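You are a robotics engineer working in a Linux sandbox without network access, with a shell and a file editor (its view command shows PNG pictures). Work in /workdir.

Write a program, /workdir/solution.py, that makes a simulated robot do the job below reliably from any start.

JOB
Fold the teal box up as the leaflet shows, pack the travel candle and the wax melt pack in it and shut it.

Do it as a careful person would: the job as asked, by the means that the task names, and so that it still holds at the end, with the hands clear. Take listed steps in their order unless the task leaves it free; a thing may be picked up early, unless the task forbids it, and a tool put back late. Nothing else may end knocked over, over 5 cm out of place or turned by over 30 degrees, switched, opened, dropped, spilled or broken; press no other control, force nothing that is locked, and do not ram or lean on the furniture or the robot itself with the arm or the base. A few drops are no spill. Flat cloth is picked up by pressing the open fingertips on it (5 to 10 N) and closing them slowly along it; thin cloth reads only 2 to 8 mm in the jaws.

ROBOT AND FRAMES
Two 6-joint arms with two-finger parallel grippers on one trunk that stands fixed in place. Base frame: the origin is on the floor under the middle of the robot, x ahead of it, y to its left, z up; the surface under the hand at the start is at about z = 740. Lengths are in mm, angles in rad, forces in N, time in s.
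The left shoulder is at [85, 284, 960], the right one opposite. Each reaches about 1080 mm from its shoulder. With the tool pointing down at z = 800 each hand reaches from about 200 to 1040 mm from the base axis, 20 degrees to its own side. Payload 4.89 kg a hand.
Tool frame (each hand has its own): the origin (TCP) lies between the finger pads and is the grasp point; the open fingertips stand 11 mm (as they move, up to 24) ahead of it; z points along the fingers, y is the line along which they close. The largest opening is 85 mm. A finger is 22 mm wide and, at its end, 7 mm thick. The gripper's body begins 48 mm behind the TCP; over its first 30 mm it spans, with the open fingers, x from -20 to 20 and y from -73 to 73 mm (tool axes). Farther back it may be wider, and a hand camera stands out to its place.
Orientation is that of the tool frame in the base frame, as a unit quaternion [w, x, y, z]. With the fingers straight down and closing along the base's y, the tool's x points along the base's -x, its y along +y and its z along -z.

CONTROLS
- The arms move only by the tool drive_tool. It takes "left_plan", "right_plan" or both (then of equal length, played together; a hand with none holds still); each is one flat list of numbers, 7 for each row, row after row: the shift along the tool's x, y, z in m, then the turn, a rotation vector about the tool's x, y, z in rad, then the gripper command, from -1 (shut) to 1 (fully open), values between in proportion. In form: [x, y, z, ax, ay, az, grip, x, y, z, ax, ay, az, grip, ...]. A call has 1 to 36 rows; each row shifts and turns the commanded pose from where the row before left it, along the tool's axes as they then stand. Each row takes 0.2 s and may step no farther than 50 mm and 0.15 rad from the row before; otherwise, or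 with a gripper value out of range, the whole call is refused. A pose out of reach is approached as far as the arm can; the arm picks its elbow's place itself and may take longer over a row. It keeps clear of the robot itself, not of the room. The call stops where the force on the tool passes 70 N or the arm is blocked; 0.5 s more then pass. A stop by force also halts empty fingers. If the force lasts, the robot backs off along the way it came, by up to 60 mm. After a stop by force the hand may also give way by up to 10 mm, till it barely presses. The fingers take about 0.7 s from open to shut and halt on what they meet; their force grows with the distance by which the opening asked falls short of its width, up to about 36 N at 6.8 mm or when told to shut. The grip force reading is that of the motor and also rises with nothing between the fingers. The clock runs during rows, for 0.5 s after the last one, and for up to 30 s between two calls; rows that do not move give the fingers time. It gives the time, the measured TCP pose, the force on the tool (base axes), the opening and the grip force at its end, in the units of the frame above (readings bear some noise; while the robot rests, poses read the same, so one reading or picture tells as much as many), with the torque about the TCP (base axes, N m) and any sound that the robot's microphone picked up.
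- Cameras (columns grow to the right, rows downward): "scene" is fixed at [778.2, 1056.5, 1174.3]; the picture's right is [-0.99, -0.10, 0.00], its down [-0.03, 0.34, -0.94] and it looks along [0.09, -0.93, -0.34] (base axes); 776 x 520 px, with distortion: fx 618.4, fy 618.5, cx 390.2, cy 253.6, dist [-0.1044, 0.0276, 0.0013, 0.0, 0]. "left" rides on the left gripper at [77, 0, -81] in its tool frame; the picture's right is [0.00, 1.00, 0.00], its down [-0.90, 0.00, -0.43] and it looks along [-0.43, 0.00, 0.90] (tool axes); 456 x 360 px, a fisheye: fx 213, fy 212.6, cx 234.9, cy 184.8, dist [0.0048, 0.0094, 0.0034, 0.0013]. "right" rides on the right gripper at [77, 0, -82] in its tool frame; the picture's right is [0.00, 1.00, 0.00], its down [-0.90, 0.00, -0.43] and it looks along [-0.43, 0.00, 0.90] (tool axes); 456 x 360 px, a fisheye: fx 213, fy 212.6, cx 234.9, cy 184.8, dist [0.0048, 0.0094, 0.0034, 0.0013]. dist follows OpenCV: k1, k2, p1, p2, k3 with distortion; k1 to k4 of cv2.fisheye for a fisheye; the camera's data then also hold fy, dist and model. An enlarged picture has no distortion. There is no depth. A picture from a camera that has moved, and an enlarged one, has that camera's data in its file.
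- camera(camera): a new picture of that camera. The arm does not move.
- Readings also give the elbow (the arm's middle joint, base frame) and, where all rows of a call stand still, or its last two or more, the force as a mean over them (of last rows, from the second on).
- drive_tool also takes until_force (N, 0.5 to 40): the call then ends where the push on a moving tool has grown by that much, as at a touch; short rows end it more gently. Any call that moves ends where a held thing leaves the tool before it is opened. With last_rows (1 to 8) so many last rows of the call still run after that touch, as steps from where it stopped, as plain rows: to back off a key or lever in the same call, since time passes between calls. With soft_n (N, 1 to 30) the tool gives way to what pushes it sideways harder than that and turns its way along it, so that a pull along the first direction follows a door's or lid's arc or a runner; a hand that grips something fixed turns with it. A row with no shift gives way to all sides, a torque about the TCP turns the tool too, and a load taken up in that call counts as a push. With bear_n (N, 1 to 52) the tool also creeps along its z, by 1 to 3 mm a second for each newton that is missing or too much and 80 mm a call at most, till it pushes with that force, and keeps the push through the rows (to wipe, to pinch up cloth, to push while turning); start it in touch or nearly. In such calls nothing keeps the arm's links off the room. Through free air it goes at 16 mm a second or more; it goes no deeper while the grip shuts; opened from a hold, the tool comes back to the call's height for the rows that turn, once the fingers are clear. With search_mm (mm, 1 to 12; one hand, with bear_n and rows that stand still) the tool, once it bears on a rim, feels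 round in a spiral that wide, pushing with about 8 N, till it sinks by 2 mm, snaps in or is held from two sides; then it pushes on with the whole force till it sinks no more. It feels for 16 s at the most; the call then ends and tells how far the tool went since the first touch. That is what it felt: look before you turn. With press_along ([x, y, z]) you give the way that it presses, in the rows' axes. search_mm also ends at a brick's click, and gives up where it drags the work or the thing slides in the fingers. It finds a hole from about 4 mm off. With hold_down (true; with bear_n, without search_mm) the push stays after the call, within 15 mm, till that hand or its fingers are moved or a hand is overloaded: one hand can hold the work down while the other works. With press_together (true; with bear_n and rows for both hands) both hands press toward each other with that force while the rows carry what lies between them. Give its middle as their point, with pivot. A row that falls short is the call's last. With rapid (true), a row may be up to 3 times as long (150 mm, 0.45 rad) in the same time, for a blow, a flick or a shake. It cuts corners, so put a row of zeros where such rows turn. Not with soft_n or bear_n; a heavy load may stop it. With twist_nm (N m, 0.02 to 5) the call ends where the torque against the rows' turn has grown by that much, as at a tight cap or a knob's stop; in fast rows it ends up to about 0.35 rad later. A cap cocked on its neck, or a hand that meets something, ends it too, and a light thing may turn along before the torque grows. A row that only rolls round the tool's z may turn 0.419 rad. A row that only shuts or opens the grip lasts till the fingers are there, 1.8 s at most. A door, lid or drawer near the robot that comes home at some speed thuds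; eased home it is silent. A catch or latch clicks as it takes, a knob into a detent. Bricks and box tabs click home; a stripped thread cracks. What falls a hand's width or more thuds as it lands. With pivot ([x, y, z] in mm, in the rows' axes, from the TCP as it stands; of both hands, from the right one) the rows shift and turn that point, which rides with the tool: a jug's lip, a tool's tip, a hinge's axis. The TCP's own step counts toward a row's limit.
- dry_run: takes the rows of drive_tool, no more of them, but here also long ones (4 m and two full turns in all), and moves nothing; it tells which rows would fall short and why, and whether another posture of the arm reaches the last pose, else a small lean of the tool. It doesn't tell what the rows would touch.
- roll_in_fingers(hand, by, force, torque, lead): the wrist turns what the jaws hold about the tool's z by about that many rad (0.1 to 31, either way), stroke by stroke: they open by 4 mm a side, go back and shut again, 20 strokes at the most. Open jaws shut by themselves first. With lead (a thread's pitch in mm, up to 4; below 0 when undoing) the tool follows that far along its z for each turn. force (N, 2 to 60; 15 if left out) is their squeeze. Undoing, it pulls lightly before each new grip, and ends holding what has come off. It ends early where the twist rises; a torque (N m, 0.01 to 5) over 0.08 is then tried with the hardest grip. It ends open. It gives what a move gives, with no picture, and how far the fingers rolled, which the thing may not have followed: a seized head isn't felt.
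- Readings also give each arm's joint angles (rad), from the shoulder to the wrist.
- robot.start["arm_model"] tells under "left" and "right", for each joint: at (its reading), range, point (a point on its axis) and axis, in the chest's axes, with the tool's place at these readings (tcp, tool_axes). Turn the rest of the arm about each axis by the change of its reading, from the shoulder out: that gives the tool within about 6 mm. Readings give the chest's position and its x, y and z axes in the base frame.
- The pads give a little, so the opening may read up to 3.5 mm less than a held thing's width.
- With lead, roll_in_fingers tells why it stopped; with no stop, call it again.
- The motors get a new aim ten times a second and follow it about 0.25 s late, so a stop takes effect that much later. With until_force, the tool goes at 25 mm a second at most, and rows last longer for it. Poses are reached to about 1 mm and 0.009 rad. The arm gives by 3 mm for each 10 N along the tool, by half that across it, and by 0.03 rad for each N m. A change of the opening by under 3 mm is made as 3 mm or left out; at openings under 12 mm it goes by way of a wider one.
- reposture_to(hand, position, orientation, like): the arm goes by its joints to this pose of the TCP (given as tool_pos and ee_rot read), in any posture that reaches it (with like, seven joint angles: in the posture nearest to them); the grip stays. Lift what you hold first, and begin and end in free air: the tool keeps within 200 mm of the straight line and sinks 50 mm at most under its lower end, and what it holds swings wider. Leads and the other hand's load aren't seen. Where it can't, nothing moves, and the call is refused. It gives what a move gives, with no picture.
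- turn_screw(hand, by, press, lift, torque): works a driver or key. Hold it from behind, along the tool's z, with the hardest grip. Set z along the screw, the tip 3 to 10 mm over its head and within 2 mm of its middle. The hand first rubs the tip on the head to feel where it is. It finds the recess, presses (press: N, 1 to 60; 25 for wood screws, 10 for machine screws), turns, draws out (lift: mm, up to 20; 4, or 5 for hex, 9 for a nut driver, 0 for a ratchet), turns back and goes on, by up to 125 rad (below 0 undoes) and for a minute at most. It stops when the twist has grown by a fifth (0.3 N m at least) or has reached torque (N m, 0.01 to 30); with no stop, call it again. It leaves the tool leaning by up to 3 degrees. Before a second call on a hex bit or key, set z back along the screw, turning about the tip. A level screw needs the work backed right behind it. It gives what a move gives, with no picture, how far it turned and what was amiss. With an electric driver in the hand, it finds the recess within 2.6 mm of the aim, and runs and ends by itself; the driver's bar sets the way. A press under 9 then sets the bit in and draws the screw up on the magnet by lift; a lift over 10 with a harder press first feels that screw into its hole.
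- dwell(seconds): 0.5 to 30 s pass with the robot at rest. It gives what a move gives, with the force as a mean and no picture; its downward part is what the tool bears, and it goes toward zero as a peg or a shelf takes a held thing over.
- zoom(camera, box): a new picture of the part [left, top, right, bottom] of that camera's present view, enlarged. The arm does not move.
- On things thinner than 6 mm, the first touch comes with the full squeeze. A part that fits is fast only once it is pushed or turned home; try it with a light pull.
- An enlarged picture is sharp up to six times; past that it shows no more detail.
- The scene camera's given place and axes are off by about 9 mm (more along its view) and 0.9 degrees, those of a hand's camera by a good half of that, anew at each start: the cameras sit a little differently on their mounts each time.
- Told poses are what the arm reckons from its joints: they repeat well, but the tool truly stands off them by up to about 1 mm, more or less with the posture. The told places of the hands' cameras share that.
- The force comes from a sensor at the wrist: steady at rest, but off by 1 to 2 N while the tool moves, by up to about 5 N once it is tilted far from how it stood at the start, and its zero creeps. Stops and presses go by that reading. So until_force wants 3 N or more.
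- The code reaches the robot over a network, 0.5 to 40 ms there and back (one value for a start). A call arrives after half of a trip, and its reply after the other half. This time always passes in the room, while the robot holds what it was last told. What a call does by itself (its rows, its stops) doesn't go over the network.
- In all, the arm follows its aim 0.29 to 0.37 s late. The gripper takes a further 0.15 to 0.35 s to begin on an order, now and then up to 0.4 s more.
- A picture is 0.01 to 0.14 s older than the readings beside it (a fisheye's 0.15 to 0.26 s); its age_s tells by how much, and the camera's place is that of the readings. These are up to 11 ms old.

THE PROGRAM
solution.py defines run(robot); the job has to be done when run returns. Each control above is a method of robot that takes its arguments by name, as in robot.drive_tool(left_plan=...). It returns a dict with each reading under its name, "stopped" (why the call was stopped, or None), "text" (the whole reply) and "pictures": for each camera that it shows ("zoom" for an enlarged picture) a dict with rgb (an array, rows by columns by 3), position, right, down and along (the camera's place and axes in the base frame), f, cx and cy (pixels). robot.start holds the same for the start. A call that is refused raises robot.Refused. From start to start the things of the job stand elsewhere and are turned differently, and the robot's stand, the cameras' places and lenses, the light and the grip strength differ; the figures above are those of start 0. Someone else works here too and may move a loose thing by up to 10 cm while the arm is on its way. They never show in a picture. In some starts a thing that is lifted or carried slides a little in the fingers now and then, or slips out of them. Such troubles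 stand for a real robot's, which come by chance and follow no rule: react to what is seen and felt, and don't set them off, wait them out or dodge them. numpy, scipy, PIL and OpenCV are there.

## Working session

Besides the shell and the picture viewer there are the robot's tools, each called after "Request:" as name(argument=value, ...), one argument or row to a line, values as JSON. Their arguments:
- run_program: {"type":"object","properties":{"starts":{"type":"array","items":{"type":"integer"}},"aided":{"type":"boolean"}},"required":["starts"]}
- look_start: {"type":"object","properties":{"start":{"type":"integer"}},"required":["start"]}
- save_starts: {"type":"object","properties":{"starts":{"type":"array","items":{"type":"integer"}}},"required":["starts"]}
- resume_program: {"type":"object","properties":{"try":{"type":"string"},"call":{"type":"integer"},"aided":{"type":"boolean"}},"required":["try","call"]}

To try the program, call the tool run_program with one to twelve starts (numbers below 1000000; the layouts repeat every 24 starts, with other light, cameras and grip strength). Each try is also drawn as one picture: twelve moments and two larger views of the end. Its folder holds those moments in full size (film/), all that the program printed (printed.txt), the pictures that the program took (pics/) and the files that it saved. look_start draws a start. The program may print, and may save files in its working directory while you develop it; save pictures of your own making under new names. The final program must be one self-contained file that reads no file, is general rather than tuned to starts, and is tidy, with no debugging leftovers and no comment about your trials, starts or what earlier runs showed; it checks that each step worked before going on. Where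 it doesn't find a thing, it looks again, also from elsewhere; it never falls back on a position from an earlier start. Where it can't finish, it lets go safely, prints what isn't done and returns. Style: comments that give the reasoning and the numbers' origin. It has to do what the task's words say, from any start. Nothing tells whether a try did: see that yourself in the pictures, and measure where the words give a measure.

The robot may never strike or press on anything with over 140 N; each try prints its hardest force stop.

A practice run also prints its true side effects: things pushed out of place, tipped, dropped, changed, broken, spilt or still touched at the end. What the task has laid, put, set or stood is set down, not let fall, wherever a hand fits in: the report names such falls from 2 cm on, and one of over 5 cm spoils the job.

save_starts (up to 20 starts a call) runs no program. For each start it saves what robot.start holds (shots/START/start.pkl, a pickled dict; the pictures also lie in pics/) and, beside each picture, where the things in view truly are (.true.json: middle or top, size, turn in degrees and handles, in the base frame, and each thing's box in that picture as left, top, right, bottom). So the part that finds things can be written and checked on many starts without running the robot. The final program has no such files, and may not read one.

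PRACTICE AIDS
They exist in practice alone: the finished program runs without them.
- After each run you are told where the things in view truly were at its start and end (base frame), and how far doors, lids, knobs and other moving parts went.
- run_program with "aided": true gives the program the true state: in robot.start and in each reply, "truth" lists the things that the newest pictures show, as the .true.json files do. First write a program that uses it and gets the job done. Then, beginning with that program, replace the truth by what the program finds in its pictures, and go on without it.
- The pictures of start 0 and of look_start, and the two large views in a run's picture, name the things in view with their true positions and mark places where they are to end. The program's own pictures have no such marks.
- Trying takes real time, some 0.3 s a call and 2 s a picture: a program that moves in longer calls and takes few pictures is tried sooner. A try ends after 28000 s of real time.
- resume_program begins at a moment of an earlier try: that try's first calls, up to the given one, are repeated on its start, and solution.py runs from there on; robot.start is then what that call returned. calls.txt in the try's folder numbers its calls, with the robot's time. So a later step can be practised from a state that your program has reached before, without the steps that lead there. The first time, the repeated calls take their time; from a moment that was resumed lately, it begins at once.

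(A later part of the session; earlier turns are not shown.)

```bash
cd /workdir; ls; md5sum solution.py; wc -l sol/*.py; cat dev/build.sh
```

```text
__pycache__
dev
pics
runs
shots
sol
solution.py
start0
## ctx4: final code in sol/{a_geometry,b_vision,c_arms,d_job}.py ; dev/build.sh [shim] -> solution.py ; dev/off.py = offline helpers (overlay, sheet); dev/dbg.py = shim (logs vs truth, dumps views)
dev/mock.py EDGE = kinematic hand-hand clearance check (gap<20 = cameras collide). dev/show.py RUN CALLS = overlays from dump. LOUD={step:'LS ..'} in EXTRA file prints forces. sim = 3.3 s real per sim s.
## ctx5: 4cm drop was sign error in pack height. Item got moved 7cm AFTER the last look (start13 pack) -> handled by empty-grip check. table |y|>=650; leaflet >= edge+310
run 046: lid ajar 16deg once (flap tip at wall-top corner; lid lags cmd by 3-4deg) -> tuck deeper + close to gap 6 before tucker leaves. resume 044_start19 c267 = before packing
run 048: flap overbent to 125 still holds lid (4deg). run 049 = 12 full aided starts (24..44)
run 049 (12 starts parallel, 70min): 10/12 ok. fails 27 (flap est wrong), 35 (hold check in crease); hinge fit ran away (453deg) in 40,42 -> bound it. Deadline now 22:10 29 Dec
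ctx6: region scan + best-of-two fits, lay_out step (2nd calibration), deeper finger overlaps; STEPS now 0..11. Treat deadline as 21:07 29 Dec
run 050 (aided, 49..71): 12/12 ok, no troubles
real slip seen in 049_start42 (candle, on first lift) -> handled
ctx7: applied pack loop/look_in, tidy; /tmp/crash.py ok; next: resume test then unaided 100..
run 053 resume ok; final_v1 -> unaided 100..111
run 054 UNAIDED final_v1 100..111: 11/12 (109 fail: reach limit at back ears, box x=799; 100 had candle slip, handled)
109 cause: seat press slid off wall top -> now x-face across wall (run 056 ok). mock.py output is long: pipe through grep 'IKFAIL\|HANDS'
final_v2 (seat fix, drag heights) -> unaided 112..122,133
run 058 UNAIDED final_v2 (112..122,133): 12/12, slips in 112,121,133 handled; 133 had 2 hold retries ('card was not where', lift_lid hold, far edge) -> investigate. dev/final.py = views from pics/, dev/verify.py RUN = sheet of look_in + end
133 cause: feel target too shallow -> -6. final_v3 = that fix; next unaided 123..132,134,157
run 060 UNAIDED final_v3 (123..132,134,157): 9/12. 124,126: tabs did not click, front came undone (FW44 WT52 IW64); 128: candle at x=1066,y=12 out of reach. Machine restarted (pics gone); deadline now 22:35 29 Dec
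ac1dbab9a36971644d98bfac21d89678  solution.py
  205 sol/a_geometry.py
  322 sol/b_vision.py
  110 sol/c_arms.py
  756 sol/d_job.py
 1393 total
#!/bin/bash
# build.sh            -> final solution
# build.sh dbg [LAST] [run FIRST] -> with debug shim (optionally resuming state of step FIRST from run)
cd /workdir; cat sol/[a-d]_*.py > solution.py
if [ "$1" = dbg ]; then cat dev/dbg.py >> solution.py; echo "LAST=${2:-99}" >> solution.py
 if [ -n "$3" ]; then python3 -c "
import pickle,glob
n,S=pickle.load(open(glob.glob('runs/$3/**/dump.pkl',recursive=True)[0],'rb'))['states'][$4]
open('solution.py','a').write(f'FIRST,STATE,CALL0=$4,{S},{n}\n'); print('resume call',n)"; fi
 [ -n "$EXTRA" ] && cat $EXTRA >> solution.py
fi
python3 -m py_compile solution.py
```

```bash
cd /workdir; cat sol/a_geometry.py sol/c_arms.py
```

```text
"""Fold the teal mailer box, pack the candle and the wax melts in it and shut it.

A flat card gives the fingers no hold, so the blank is slid until the panels to be raised hang
over the table's near edge. One hand then holds the card down while the other lifts a panel from
below. The hand cameras fit a hinged model of the box before and after every fold.

Lengths are in mm, angles in degrees, forces in N. The box frame has its origin on the table under
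the middle of the base, x along the front wall and y toward the lid. Places on the box are given in
it, and follow from the panels' outlines in `make_panels` and the finger's size (22 by 7 mm).
"""
import contextlib
import itertools
import re
from collections import namedtuple

import cv2
import numpy as np
from scipy.optimize import least_squares
from scipy.spatial.transform import Rotation

TABLE = 740.0  # height of the table top, from the robot's description
CARD = 3.0     # thickness of the board; its creases hinge at half of that
HANDS = {"left": 1, "right": -1}  # sign of the base's y on each hand's own side


class Trouble(Exception):
    """A step has gone wrong, and has to be begun anew or given up."""


# ---------------------------------------------------------------- frames and tool poses

def vec(*values):
    return np.array(values, float)


def heading(azimuth):
    return vec(np.cos(np.radians(azimuth)), np.sin(np.radians(azimuth)), 0)


def spin(axis, angle):
    return cv2.Rodrigues(np.radians(angle) * np.asarray(axis, float))[0]


def wrap(angle, period=360):
    return (angle + period / 2) % period - period / 2


X, Y, Z = np.eye(3)


def aim(camera, lean=0, toward=0):
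    """Tool down with its camera toward one azimuth, and the wrist leaning toward another."""
    return spin(heading(toward + 90), lean) @ spin(Z, camera) @ np.diag([1.0, -1.0, -1.0])


def from_side(side, lean, back=0):
    """Tool leaning out over the box's left (-1) or right (1), and by `back` toward its lid.

    The camera faces inward, where it stays clear of the card and sees the whole box.
    """
    return spin(X, -back) @ aim(90 + 90 * side, lean, 90 - 90 * side)


def tip_ahead(width):
    """The fingers swing on 57.5 mm links: the tips lead the TCP by 11 mm open and 24 mm shut."""
    return np.sqrt(57.5 ** 2 - (width / 2 - 5.7) ** 2) - 33.1


class Pose(namedtuple("Pose", "tcp rot width")):
    """A tool's place and axes in the base frame, and the opening of its jaws."""

    def moved(self, shift):
        return self._replace(tcp=self.tcp + shift)

    def opened(self, width):
        return self._replace(width=width)

    @property
    def tip(self):
        return self.tcp + self.rot[:, 2] * tip_ahead(self.width)


class Frame:
    """A place and a turn on the table top."""

    def __init__(self, x, y, yaw):
        self.origin, self.yaw, self.rot = vec(x, y, TABLE), yaw, spin(Z, yaw)

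    @classmethod
    def through(cls, local, world, yaw):
        """The frame with this yaw that brings a point of its own to a point of the table."""
        return cls(*(world - spin(Z, yaw) @ local)[:2], yaw)

    def world(self, points):
        return np.asarray(points, float) @ self.rot.T + self.origin

    def local(self, points):
        return (points - self.origin) @ self.rot

    def pose(self, tip, rot, width=0.0):
        """The tool pose that puts the middle of the fingertips at a point of this frame."""
        rot = self.rot @ rot
        return Pose(self.world(tip) - rot[:, 2] * tip_ahead(width), rot, width)

    def shifted(self, pose, *shift):
        return pose.moved(self.rot @ vec(*shift))


BASE = Frame(0, 0, 0)


# ---------------------------------------------------------------- the box as hinged panels

# A panel turns against its parent about the line through `crease` that is square to `outward`.
Panel = namedtuple("Panel", "parent crease outward outline")
Box = namedtuple("Box", "frame angles")


def named(side, part):
    return ("left " if side < 0 else "right ") + part


def make_panels():
    """The flat blank, measured in enlarged pictures of it. Parents precede their children."""
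    def strip(y0, half0, y1, half1):
        return [(half0, y0), (half1, y1), (-half1, y1), (-half0, y0)]

    panels = {
        "base": (None, (0, 0), (0, 1), strip(-64, 81.5, 64, 81.5)),
        "front wall": ("base", (0, -64), (0, -1), strip(-64, 82, -105.3, 82)),
        "wall top": ("front wall", (0, -105.3), (0, -1), strip(-105.3, 79, -112.1, 79)),
        "inner wall": ("wall top", (0, -112.1), (0, -1), strip(-112.1, 79, -152, 76)),
        "back wall": ("base", (0, 64), (0, 1), strip(64, 82, 105.3, 82)),
        "lid": ("back wall", (0, 105.3), (0, 1), strip(105.3, 78, 223.2, 78)),
        "lid flap": ("lid", (0, 223.2), (0, 1), strip(223.2, 72, 256, 60.5)),
    }
    for side in (-1, 1):
        wall = named(side, "side")
        for part, parent, crease, outward, outline in (
            ("side", "base", (81.5, 0), (1, 0), [(81.5, -61), (123, -61), (123, 61), (81.5, 61)]),
            ("front ear", wall, (103, -61), (0, -1),
             [(85, -61), (121.5, -61), (121.5, -93), (111, -113.5), (85, -113.5)]),
            ("back ear", wall, (103, 61), (0, 1),
             [(85, 61), (121.5, 61), (121.5, 90), (112, 108.5), (85, 108.5)]),
            ("lid wing", "lid", (77, 165), (1, 0),
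             [(77, 109), (80, 109), (90, 113.5), (100, 126), (110.5, 146), (110.5, 204), (77, 216.5)]),
            ("tab", "inner wall", (44, -152), (0, -1), [(27, -152), (61, -152), (58, -155), (30, -155)]),
        ):
            shape = (np.array(points) * (side, 1) for points in (crease, outward, outline))
            panels[named(side, part)] = (parent, *shape)
    return {name: Panel(parent, vec(*crease, CARD / 2), vec(*outward, 0), np.array(outline, float))
            for name, (parent, crease, outward, outline) in panels.items()}


PANELS = make_panels()
NAMES = list(PANELS)
BALANCE = vec(0, 50, 0)  # the flat blank's centre of area


def fold_up(angles):
    """For each panel, the rotation and shift that take its flat points into the box frame."""
    placed = {None: (np.eye(3), np.zeros(3))}
    for name, panel in PANELS.items():
        rot, shift = placed[panel.parent]
        if angles.get(name):
            hinge = spin((panel.outward[1], -panel.outward[0], 0), angles[name])
            rot, shift = rot @ hinge, shift + rot @ (panel.crease - hinge @ panel.crease)
        placed[name] = rot, shift
    return placed


def carried_by(name):
    """A panel and all that hang on it."""
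    return [name] + [n for child in NAMES if PANELS[child].parent == name for n in carried_by(child)]


def edges_of(name):
    """Start, end and outward normal of each edge of a panel, which is convex."""
    outline = PANELS[name].outline
    for a, b in zip(outline, np.roll(outline, -1, 0)):
        normal = vec(b[1] - a[1], a[0] - b[0]) / np.linalg.norm(b - a)
        yield a, b, normal * np.sign(normal @ (a - outline.mean(0)))


def finger_skin(both):
    """Points on the last 60 mm of both shut fingers, or of one finger, from its pad's tip."""
    # The pads are 37 mm long and their backs taper to the tip; the wider knuckles follow.
    heights = np.arange(60.0)
    half_x = np.interp(heights, [0, 37, 45], [11, 11, 19.5])
    half_y = np.interp(heights, [0, 2, 7, 14, 37, 45, 60], [5.5, 7.5, 9, 15, 17, 30, 42])
    ticks = np.linspace(-1, 1, 9)
    return np.array([(x * u, y * (v if both else (v + 1) / 2), -h)
                     for h, x, y in zip(heights, half_x, half_y) for u in ticks for v in ticks
                     if h == 0 or 1 in (abs(u), abs(v))])


SHUT_FINGERS, ONE_FINGER = finger_skin(True), finger_skin(False)


def bearing(name, angles, spot, rot, skin=SHUT_FINGERS):
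    """Where the tip is when the fingers lie against a panel's outer face, over a flat spot of it."""
    turn, shift = fold_up(angles)[name]
    points = skin @ (turn.T @ rot).T + vec(*spot, 0)
    over = np.all([(points[:, :2] - a) @ normal < 0 for a, _, normal in edges_of(name)], axis=0)
    return shift + turn @ vec(*spot, -points[over, 2].max())


# ---------------------------------------------------------------- driving the arms

class Slipped(Exception):
    """What a hand carried has left its fingers."""


class Arms:
    """Turns absolute tool poses into the relative rows that the robot takes."""

    def __init__(self, robot):
        self.robot, self.last, self.clicks = robot, robot.start, 0
        self.sent = {hand: self.measured(hand) for hand in HANDS}

    def measured(self, hand):
        w, x, y, z = self.last[hand + "_ee_rot"]
        return Pose(vec(*self.last[hand + "_tool_pos"]), Rotation.from_quat([x, y, z, w]).as_matrix(),
                    min(85.0, self.last[hand + "_grip_width"]))

    def resync(self, *hands):
        """Count on from where the tool is: stops and presses shift the commanded pose."""
        for hand in hands:
            self.sent[hand] = self.measured(hand).opened(self.sent[hand].width)

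    def take(self, reply):
        self.last = reply
        self.clicks += str(reply.get("heard")).count("click")

    def plans(self, paths):
        """The drive's arguments for these poses: steps in m and rad, and the 85 mm opening as -1 to 1."""
        plans = {}
        for hand, path in paths.items():
            rows = [(*(a.rot.T @ (b.tcp - a.tcp) / 1000), *Rotation.from_matrix(a.rot.T @ b.rot).as_rotvec(),
                     b.width / 42.5 - 1) for a, b in zip([self.sent[hand], *path], path)]
            plans[hand + "_plan"] = np.ravel(rows).tolist()
        return plans

    def can(self, paths):
        """Whether the arms reach all along these paths without meeting the robot."""
        try:
            return "fall short" not in self.robot.dry_run(**self.plans(paths))["text"]
        except self.robot.Refused:
            return False

    def divided(self, paths, step):
        """The paths cut into rows of at most `step` mm and 0.13 rad (0.15 are allowed), in time with each other."""
        rows = {hand: [self.sent[hand]] for hand in paths}
        for i in range(max(map(len, paths.values()))):
            legs = {hand: (rows[hand][-1], path[min(i, len(path) - 1)]) for hand, path in paths.items()}
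            turns = {hand: Rotation.from_matrix(a.rot.T @ b.rot).as_rotvec() for hand, (a, b) in legs.items()}
            count = int(1 + max(max(np.linalg.norm(b.tcp - a.tcp) / step, np.linalg.norm(turns[hand]) / 0.13)
                                for hand, (a, b) in legs.items()))
            for (hand, (a, b)), k in itertools.product(legs.items(), np.arange(1, count + 1) / count):
                rot = a.rot @ cv2.Rodrigues(k * turns[hand])[0]
                rows[hand].append(Pose(a.tcp + k * (b.tcp - a.tcp), rot, b.width))
        return {hand: path[1:] for hand, path in rows.items()}

    def move(self, paths, step=30.0, rest=0, laden=False, **options):
        """Drive along the paths, then stand for `rest` rows. False if a feeling move met something."""
        rows = {hand: path + path[-1:] * rest for hand, path in self.divided(paths, step).items()}
        while any(rows.values()):
            batch = {hand: path[:36] for hand, path in rows.items()}  # as many as a call takes
            self.take(self.robot.drive_tool(**self.plans(batch), **options))
            self.sent.update({hand: path[-1] for hand, path in batch.items()})
            rows = {hand: path[36:] for hand, path in rows.items()}
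            why = self.last["stopped"] or " ".join(str(v) for k, v in self.last.items() if "reach" in k)
            if not why:
                continue
            self.resync(*paths)
            if "as was asked" in why:
                return False
            if "left the tool" not in why:
                raise Trouble("an arm was stopped: " + why)
            if laden:
                raise Slipped
            # Shut fingers that lift off the card can be taken for having lost it: drive on.
            done = int(re.search(r"row (\d+)", why).group(1)) - 1
            rows = self.divided({hand: batch[hand][done:] + rows[hand] for hand in paths}, step)
        return True

    def go(self, hand, *path, **options):
        return self.move({hand: path}, **options)

    def travel(self, paths, **options):
        """A move through free air. Two still rows let the arms and the cameras' lag catch up."""
        self.move(paths, rest=2, **options)
        self.resync(*paths)

    def feel(self, hand, *path, step=5.0, **options):
        """Move until something is met, and tell whether it was. 5 N is clear of the sensor's drift."""
        return not self.go(hand, *path, step=step, until_force=5, **options)

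    def bear(self, hand, force):
        """Push straight down with this force, and keep it up until the hand is next moved."""
        pose = self.sent[hand]
        self.take(self.robot.drive_tool(**self.plans({hand: [pose] * 6}), bear_n=force, hold_down=True,
                                        press_along=(-pose.rot[2]).tolist()))
        self.resync(hand)

    def wait(self, seconds):
        self.take(self.robot.dwell(seconds=seconds))

    def width(self, hand):
        return self.last[hand + "_grip_width"]

    def raised(self, hand, height):
        """The hand's pose, lifted if need be until its tip is this far over the table."""
        pose = self.sent[hand]
        return pose.moved(Z * max(0, TABLE + height - pose.tip[2]))
```

```bash
cd /workdir; sed -n 1,400p sol/d_job.py
```

```text
# ---------------------------------------------------------------- knowing where things are

class Bench:
    """What the robot knows of the table, the box and the goods, and how it looks for them."""

    def __init__(self, robot):
        self.robot, self.arms = robot, Arms(robot)
        self.mounts = {hand: np.zeros(6) for hand in HANDS}
        self.box, self.edge, self.places = None, None, {}
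        self.loose = set()  # hinges that have been bent and that nothing holds yet

    @property
    def frame(self):
        return self.box.frame

    def expect(self, angles):
        self.box = Box(self.frame, {**self.box.angles, **angles})

    def hand_on(self, side):
        """The hand that stands by this side of the box."""
        return "right" if side * self.frame.rot[1, 0] < 0 else "left"

    def views(self, *hands):
        poses = {hand: self.arms.measured(hand) for hand in HANDS}
        return [View(self.robot.camera(camera=hand)["pictures"][hand], hand, poses, self.mounts[hand])
                for hand in hands or HANDS]

    def overview(self, shift=0):
        """Six pictures of the whole table, taken 250 mm up with the cameras turned three ways."""
        self.arms.move({hand: [self.arms.raised(hand, 250)] for hand in HANDS})
        views = []
        for x, y, roll, lean in ((740, 250, -70, 0), (760, 230, 90, 15), (640, 200, 0, 0)):
            self.arms.travel({hand: [BASE.pose((x + shift, side * y, 250), aim(180 + side * roll, lean, side * 90))]
                              for hand, side in HANDS.items()}, step=40)
            views += self.views()
        return views

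    def survey(self):
        """Find the blank, the table's edge and the goods.

        The blank's outline is known and lies level, so seen with the cameras turned every way it
        also shows how each camera sits on its mount.
        """
        for shift in (0, -70):
            views, mounts = self.overview(shift), dict(self.mounts)
            # The search spans all that the hands reach on the table in front of the robot.
            box = search_box(Box(Frame(760, -50, 0), dict.fromkeys(NAMES, 0.0)), views[-3:], 300, 180)
            box = fit_box(box, views, mounts=mounts, reaches=(14, 8, 4, 2.5))
            if agrees(box, views):
                self.box, self.mounts, self.edge = box, mounts, find_table_edge(views)
                self.places = {item: find_item(item, views) for item in (CANDLE, WAX)}
                return
        raise Trouble("the flat box was not found")

    def fitted(self, box, views, doubtful):
        """The better of two fits: from the angles expected, and from a scan of the doubtful hinges."""
        expected = box = fit_box(box, views, sorted(self.loose))
        for name in doubtful:
            box = scan_hinge(box, views, name)
        return max(expected, fit_box(box, views, sorted(self.loose)), key=lambda fit: support(fit, views).mean())

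    def locate(self, *doubtful):
        """Bring the box's pose and hinge angles up to date, searching ever more widely for it."""
        views = self.views()
        for span, turn in ((0, 0), (120, 40), (300, 180)):  # in place, moved by someone, anywhere
            if span > 120:
                views = self.overview()
            box = fit_box(search_box(self.box, views[-3:], span, turn), views) if span else self.box
            box = self.fitted(box, views, doubtful)
            if agrees(box, views):
                self.box = box
                return
        raise Trouble("the box is not to be seen in the shape it should have")

    def find(self, item):
        """Look over the whole table for an item."""
        for shift in (0, 70):
            self.places[item] = find_item(item, self.overview(shift))
            if self.places[item]:
                return
        raise Trouble(f"the {item.name} was not found")

    def rest(self, *hands):
        """Hands up and out to the sides, clear of the lid's sweep and of each other."""
        homes = {hand: BASE.pose((self.edge + 60, HANDS[hand] * 330, 200), aim(180)) for hand in hands or HANDS}
        paths = {hand: [self.arms.raised(hand, 150), home] for hand, home in homes.items()}
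        if not self.arms.can({hand: path[:1] for hand, path in paths.items()}):
            # An arm at full stretch can only rise on its way in.
            paths = {hand: [path[0].moved(-40 * X), path[1]] for hand, path in paths.items()}
        self.arms.travel(paths, step=40)

    def let_go(self):
        """Open on whatever is pinched and draw out along the fingers, the hand that presses last."""
        arms = self.arms
        arms.resync(*HANDS)
        for hand in sorted(HANDS, key=lambda h: arms.last[h + "_ft_force"][2]):
            pose = arms.sent[hand]
            if arms.width(hand) > pose.width + 2:
                if arms.width(hand) > WAX.width - 5:  # one of the goods, which has to be set down
                    arms.feel(hand, pose.moved((TABLE - pose.tip[2]) * Z))
                    pose = arms.sent[hand]
                pose = pose.opened(min(85, arms.width(hand) + 12))
                arms.go(hand, pose, rest=4)
            if pose.tip[2] < TABLE + 140:
                arms.go(hand, pose.moved(12 * Z), pose.moved(12 * Z - 60 * pose.rot[:, 2]), step=12)
        if self.box:  # until it is found, the hands stay high up anyway
            self.rest()

    def take_stock(self):
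        """After a mishap, look afresh at the box and at every hinge that is free to turn."""
        if self.box:
            self.locate(*[name for name in NAMES if name in self.loose])


def agrees(box, views, least=60, share=0.6):
    """Whether teal ends at most of the model's rims. A wrong pose gets under half of them."""
    seen = support(box, views) > 0.4
    return len(seen) > least and seen.mean() > share


# ---------------------------------------------------------------- moving the goods

class Porter(Bench):
    def grasp_for(self, item):
        """The most upright grasp in reach. Leaning toward the shoulder gains up to 170 mm."""
        place = self.places[item]
        x, y = place.origin[:2]
        room = (80, 62) - abs(self.frame.local(place.origin)[:2])  # to the walls, if it lies in the box
        floor = CARD * (room > 0).all()
        # Between walls, the round candle is taken the way in which they leave the fingers more room.
        across = place.yaw if item is WAX else self.frame.yaw + 90 * room.argmax()
        for lean, hand in itertools.product((0, 15, 28, 38, 45), sorted(HANDS, key=lambda h: -HANDS[h] * y)):
            home = np.degrees(np.arctan2(HANDS[hand] * 350 - y, 70 - x)) % 360
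            square = home if item is CANDLE and not floor else home + wrap(across + 90 - home, 180)
            # Closing jaws turn the wax pack square to them from 35 degrees askew.
            for skew in (0, 20, 35) if lean and item is WAX else (0,):
                camera = square - np.clip(square - home, -skew, skew)
                height = floor + 6 + 11 * np.sin(np.radians(lean))  # the lower corner of a 22 mm finger
                grasp = BASE.pose((x, y, height), aim(camera, lean, camera), item.width)
                # 5 mm to spare on each side between the walls, 12 on the open table.
                grasp = grasp.opened(85 if skew else item.width + (10 if floor else 24))
                if self.arms.can({hand: [grasp.moved(130 * Z), grasp.moved(-10 * heading(home))]}):
                    return hand, grasp
        raise Trouble(f"the {item.name} is out of reach")

    def pick(self, item):
        """Shut a hand on the item where it lies, and return that hand."""
        for _ in range(6):
            if not self.places[item]:
                self.find(item)
                self.rest()
            hand, grasp = self.grasp_for(item)
            self.arms.travel({hand: [self.arms.raised(hand, 130), grasp.moved(120 * Z)]}, step=40)
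            # It may have been moved while the arm was on its way.
            before, self.places[item] = self.places[item], find_item(item, self.views(hand))
            now = self.places[item]
            if now and np.linalg.norm(now.origin - before.origin) < 15 and (
                    item is CANDLE or abs(wrap(now.yaw - before.yaw, 180)) < 8):
                grasp = grasp.moved(now.origin - before.origin)
                self.arms.go(hand, grasp.moved(45 * Z))
                if not self.arms.feel(hand, grasp):
                    # 4 mm under its width is a firm hold short of the full squeeze.
                    self.arms.go(hand, grasp.opened(item.width - 4), rest=5)
                    if abs(self.arms.width(hand) - item.width) < 2.8:
                        return hand
                    self.arms.go(hand, grasp, rest=4)
            self.rest(hand)
        raise Trouble(f"the {item.name} could not be grasped")

    def carry(self, hand, goal, clearance):
        """Lift what the hand holds, take it over and lower it. False if it stands on something there."""
        self.arms.go(hand, self.arms.sent[hand].moved(clearance * Z), goal.moved(clearance * Z), step=20, laden=True)
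        self.arms.feel(hand, goal.moved(-8 * Z), laden=True)
        return self.arms.sent[hand].tcp[2] < goal.tcp[2] + 15

    def fetch(self, item, target, clearance):
        """Carry an item to `target(hand)`, a tool pose, and look where it is then. True if set down."""
        hand = self.pick(item)
        grasp, set_down = self.arms.sent[hand], True
        try:
            if not self.carry(hand, target(hand), clearance):
                self.carry(hand, grasp, clearance)
        except Slipped:
            set_down = False
            print(f"The {item.name} slipped out of the fingers")
            self.arms.wait(2)
        down = self.arms.sent[hand].opened(item.width + 8)
        self.arms.go(hand, down, rest=4)
        self.arms.travel({hand: [down.moved((TABLE + 135 - down.tip[2]) * Z)]})
        self.places[item] = find_item(item, self.views(hand))
        self.rest(hand)
        return set_down

    def park(self, item):
        """Set an item beside the work, where an upright hand reaches it and the blank will not."""
        rim = rim_points(placed_in_base(self.box), np.arange(0, len(RIM_PANEL), 5))
        hub = vec(self.edge + HUB, 0, TABLE)
        turning = [hub + 215 * heading(a) for a in range(0, 360, 15)]  # the blank's farthest corner
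        swept = cv2.convexHull(np.r_[rim, turning][:, :2].astype(np.float32))

        def aside(x, y, margin=0):
            """Half an item (45 mm) and more from the blank's way, and beside the hands at work on it."""
            return (cv2.pointPolygonTest(swept, (float(x), float(y)), True) < -65 - margin and abs(y) > 305 + margin
                    and self.edge + 45 < x < 860 - 0.5 * abs(abs(y) - 400))

        def target(hand):
            held, others = self.arms.sent[hand], [p.origin[:2] for i, p in self.places.items() if p and i is not item]
            # A strip along the near edge: in easy reach, and well short of the leaflet at the back.
            for y, ahead in itertools.product(range(340, 581, 40), (110, 190, 70)):
                spot = vec(self.edge + ahead, HANDS[hand] * y)
                goal = held.moved(vec(*(spot - self.places[item].origin[:2]), 0))
                # At 125 mm from the other item, the open jaws pass it.
                if (aside(*spot, 15) and all(np.linalg.norm(spot - other) > 125 for other in others)
                        and self.arms.can({hand: [held.moved(40 * Z), goal.moved(40 * Z), goal]})):
                    return goal
            raise Trouble(f"there is no room to put the {item.name} aside")

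        for _ in range(4):
            if not self.places[item]:
                self.find(item)
                self.rest()
            if aside(*self.places[item].origin[:2]):
                return
            # The other item is 28 mm high at most, the walls 44 mm.
            self.fetch(item, target, 58 if self.box.angles["front wall"] else 40)
        raise Trouble(f"the {item.name} could not be put aside")

    def clear_the_way(self):
        """Put both items where the sliding blank cannot sweep them off the table."""
        self.rest()
        # The nearer one first: the camera of a leaning hand hangs low on the robot's side.
        for item in sorted(self.places, key=lambda i: self.places[i].origin[0] if self.places[i] else np.inf):
            self.park(item)

    def packed_on(self, item):
        """The side of the box (-1 or 1) on which an item lies clear of the lid's wings and flap, else 0."""
        place = self.places[item]
        if not place:
            return 0
        outline = [place.world((x * item.width / 2, y * item.length / 2, 0)) for x in (-1, 1) for y in (-1, 1)]
        if item is CANDLE:
            outline = [place.origin + item.width / 2 * heading(self.frame.yaw + a) for a in range(0, 360, 90)]
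        x, y, _ = self.frame.local(np.array(outline)).T
        # The wings come in at x = +-75 and the flap at y = -52; the back ears stand at y = 59.
        clear = abs(x).max() < 73 and -47 < y.min() and y.max() < 55
        # Two middles that are 25 mm out on either side are too far apart for one to lie on the other.
        return int(np.sign(x.mean())) if clear and abs(x.mean()) > 25 else 0

    def look_in(self):
        """Look for the goods from straight over the base, where no wall hides any of it."""
        self.rest()
        self.arms.travel({"left": [self.frame.pose((0, -50, 140), aim(90))]}, step=40)
        views = self.views("left")
        for item, place in self.places.items():
            seen = find_item(item, views)
            # What has been put aside, over 300 mm away, was seen better from above itself.
            if any(p and np.linalg.norm(p.origin - self.frame.origin) < 250 for p in (place, seen)):
                self.places[item] = seen
        self.rest("left")

    def pack(self, item, other):
        """The candle goes to one side, the wax pack lengthwise to the other, with a finger's room between."""
        def target(hand):
            held = self.arms.sent[hand]
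            side = -self.packed_on(other) or (1 if self.hand_on(1) == hand else -1)
            # The candle is held front to back, the wax pack from side to side.
            x, camera = (38, 180 + 90 * HANDS[hand] - self.frame.yaw) if item is CANDLE else (34, 90)
            height = CARD + held.opened(item.width).tip[2] - TABLE
            return self.frame.pose((side * x, 2, height), aim(camera), item.width).opened(held.width)

        # What has slipped is taken up again and set down properly, even if it fell into the box.
        for _ in range(4):
            self.park(item)
            if self.fetch(item, target, 58):  # the walls are 44 mm high
                return
        raise Trouble(f"the {item.name} keeps slipping")


# ---------------------------------------------------------------- moving the box

HUB = 100      # the blank is turned with its centre this far in from the table's edge
FRONT = -60.6  # y of the middle of the finished double front wall
# Middles of small panels: the table's friction under them acts close to the finger, and so
# hardly resists turning.
PRESS_SPOTS = {named(side, part): vec(side * x, y, 0) for side in (-1, 1)
               for part, x, y in (("front ear", 102, -84), ("back ear", 102, 83), ("lid wing", 92, 170))}
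PRESS_SPOTS.update({"inner wall": vec(0, -132, 0), "lid flap": vec(0, 238, 0)})


def between(start, end, centre, count):
    """Frames from one to another, with the point `centre` of the box going straight."""
    a, b = start.world(centre), end.world(centre)
    return [Frame.through(centre, a + k * (b - a), start.yaw + k * (end.yaw - start.yaw))
            for k in np.arange(1, count + 1) / count]


class Mover(Porter):
    def off_goal(self, goal):
        """How far the box is from a goal; along the table's edge it matters a quarter as much."""
        marks = [(x, y, 0) for x in (-124, 124) for y in (0, 150)]
        return abs((self.frame.world(marks) - goal.world(marks)) * (1, 0.25, 0)).max()

    def strokes(self, goal):
        """Ways to slide the blank under two fingers, those that get farthest first.

        Large turns are made at the hub, where the blank's centre is safely over the table.
        """
        start, turn = self.frame, wrap(goal.yaw - self.frame.yaw)
        goal = Frame(*goal.origin[:2], start.yaw + turn)
        hub = [Frame.through(BALANCE, vec(self.edge + HUB, 0, 0), start.yaw + np.clip(turn, -most, most))
               for most in (0, 90, 70, 50, 30)]
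        routes = [route for route, most in (([goal], 25), ([hub[0], hub[1], goal], 90)) if abs(turn) < most]
        routes += [[hub[0], stop] for stop in hub[1:]] + [hub[:1]]
        flat = [spot for name, spot in PRESS_SPOTS.items() if not {name, PANELS[name].parent} & self.loose]
        for route in routes:
            frames = [start] + [f for a, b in zip([start] + route, route) for f in between(a, b, BALANCE, 4)]
            options = []
            for pair in itertools.permutations(flat, 2):
                left, right = (np.array([frame.world(spot) for frame in frames]) for spot in pair)
                apart = (left - right)[:, 1].min()
                # Both fingers stay over the table, and the grippers, 146 mm wide, off each other.
                if apart > 125 and np.r_[left, right][:, 0].min() > self.edge + 22:
                    options.append((min(apart, 190) - 0.2 * np.linalg.norm(pair[0] - pair[1]), pair))
            for _, pair in sorted(options, key=lambda option: -option[0])[:4]:
                middle = (start.yaw + frames[-1].yaw) / 2
                yield frames[-1], {hand: [frame.pose(spot + CARD * Z, aim(180 - middle, 14, side * 90 - middle))
                                          for frame in frames] for (hand, side), spot in zip(HANDS.items(), pair)}

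    def slide(self, goal, tolerance):
        """Bring the blank to a goal. The fingers slip by about a tenth, so look and repeat."""
        arms = self.arms
        for _ in range(10):
            if self.off_goal(goal) < tolerance:
                return
            end, paths = next(((end, paths) for end, paths in self.strokes(goal) if arms.can(
                {hand: [path[0].moved(110 * Z)] + path[::2] for hand, path in paths.items()})), (None, None))
            if not paths:
                break
            arms.travel({hand: [arms.raised(hand, 110), path[0].moved(110 * Z)] for hand, path in paths.items()})
            before = self.frame
            self.locate()
            if self.off_goal(before) > 8:
                continue
            arms.travel({hand: [path[0].moved(12 * Z)] for hand, path in paths.items()})
            sunk = {}
            for hand, path in paths.items():
                arms.feel(hand, path[0].moved(-6 * Z), step=4)
                sunk[hand] = (arms.sent[hand].tcp - path[0].tcp)[2]
                arms.go(hand, arms.sent[hand].moved(2 * Z))
            # 2 mm past the touch, each finger presses with about 8 N.
            paths = {hand: [pose.moved((sunk[hand] - 2) * Z) for pose in path] for hand, path in paths.items()}
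            arms.move({hand: path[:1] * 2 + path for hand, path in paths.items()}, step=8)
            arms.travel({hand: [arms.raised(hand, 20), arms.raised(hand, 130)] for hand in HANDS})
            self.box = Box(end, self.box.angles)
            self.locate()
        raise Trouble("the blank could not be slid to the table's edge")

    def drag(self, goal, centre=vec(0, 0, 0)):
        """Take the box by its double front wall and slide it to a goal, turning clockwise if far."""
        self.rest()
        self.locate()
        arms, turn = self.arms, wrap(goal.yaw - self.frame.yaw + 90) - 90
        # Of the two ways to face, the camera takes the one that keeps it on the robot's side.
        grip, rot = vec(4, FRONT, 22), aim(0 if abs(wrap(self.frame.yaw + turn / 2)) > 90 else 180)
        start, goal = self.frame, Frame(*goal.origin[:2], self.frame.yaw + turn)
        # High enough to pass over a raised lid; an arm at full stretch has to come in lower.
        above = [start.pose(grip + height * Z, rot, 28) for height in (160, 110, 60)]
        above = next((pose for pose in above if arms.can({"left": [pose]})), above[-1])
        arms.travel({"left": [above, start.pose(grip + 35 * Z, rot, 28)]})
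        if not arms.feel("left", start.pose(grip, rot, 28)):
            arms.go("left", start.pose(grip, rot, 0), rest=4)
            if 7 < arms.width("left") < 13:  # wall, ear and inner wall are 9.8 mm together
                path = [frame.pose(grip, rot, 0) for frame in between(start, goal, centre, 18)]
                with contextlib.suppress(Slipped):
                    arms.go("left", *path, step=15, laden=True)
                # The box has come as far as the hand has.
                x, y, _ = arms.sent["left"].rot @ rot.T @ X
                frame = Frame.through(grip, arms.sent["left"].tip, np.degrees(np.arctan2(y, x)))
                self.box = Box(frame, self.box.angles)
            arms.go("left", arms.sent["left"].opened(28), rest=4)
        arms.go("left", arms.raised("left", 170))
        self.rest()
        self.locate()

    def bring(self, goal, tolerance, centre=vec(0, 0, 0)):
        """Move the box to a goal: under two fingers while it is flat, by its front wall once that stands."""
        if self.box.angles["front wall"] < 45:
            return self.slide(goal, tolerance)
        for _ in range(4):
            if self.off_goal(goal) < tolerance:
                return
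            self.drag(goal, centre)
        raise Trouble("the box could not be moved into place")


# ---------------------------------------------------------------- folding

class Folder(Mover):
```

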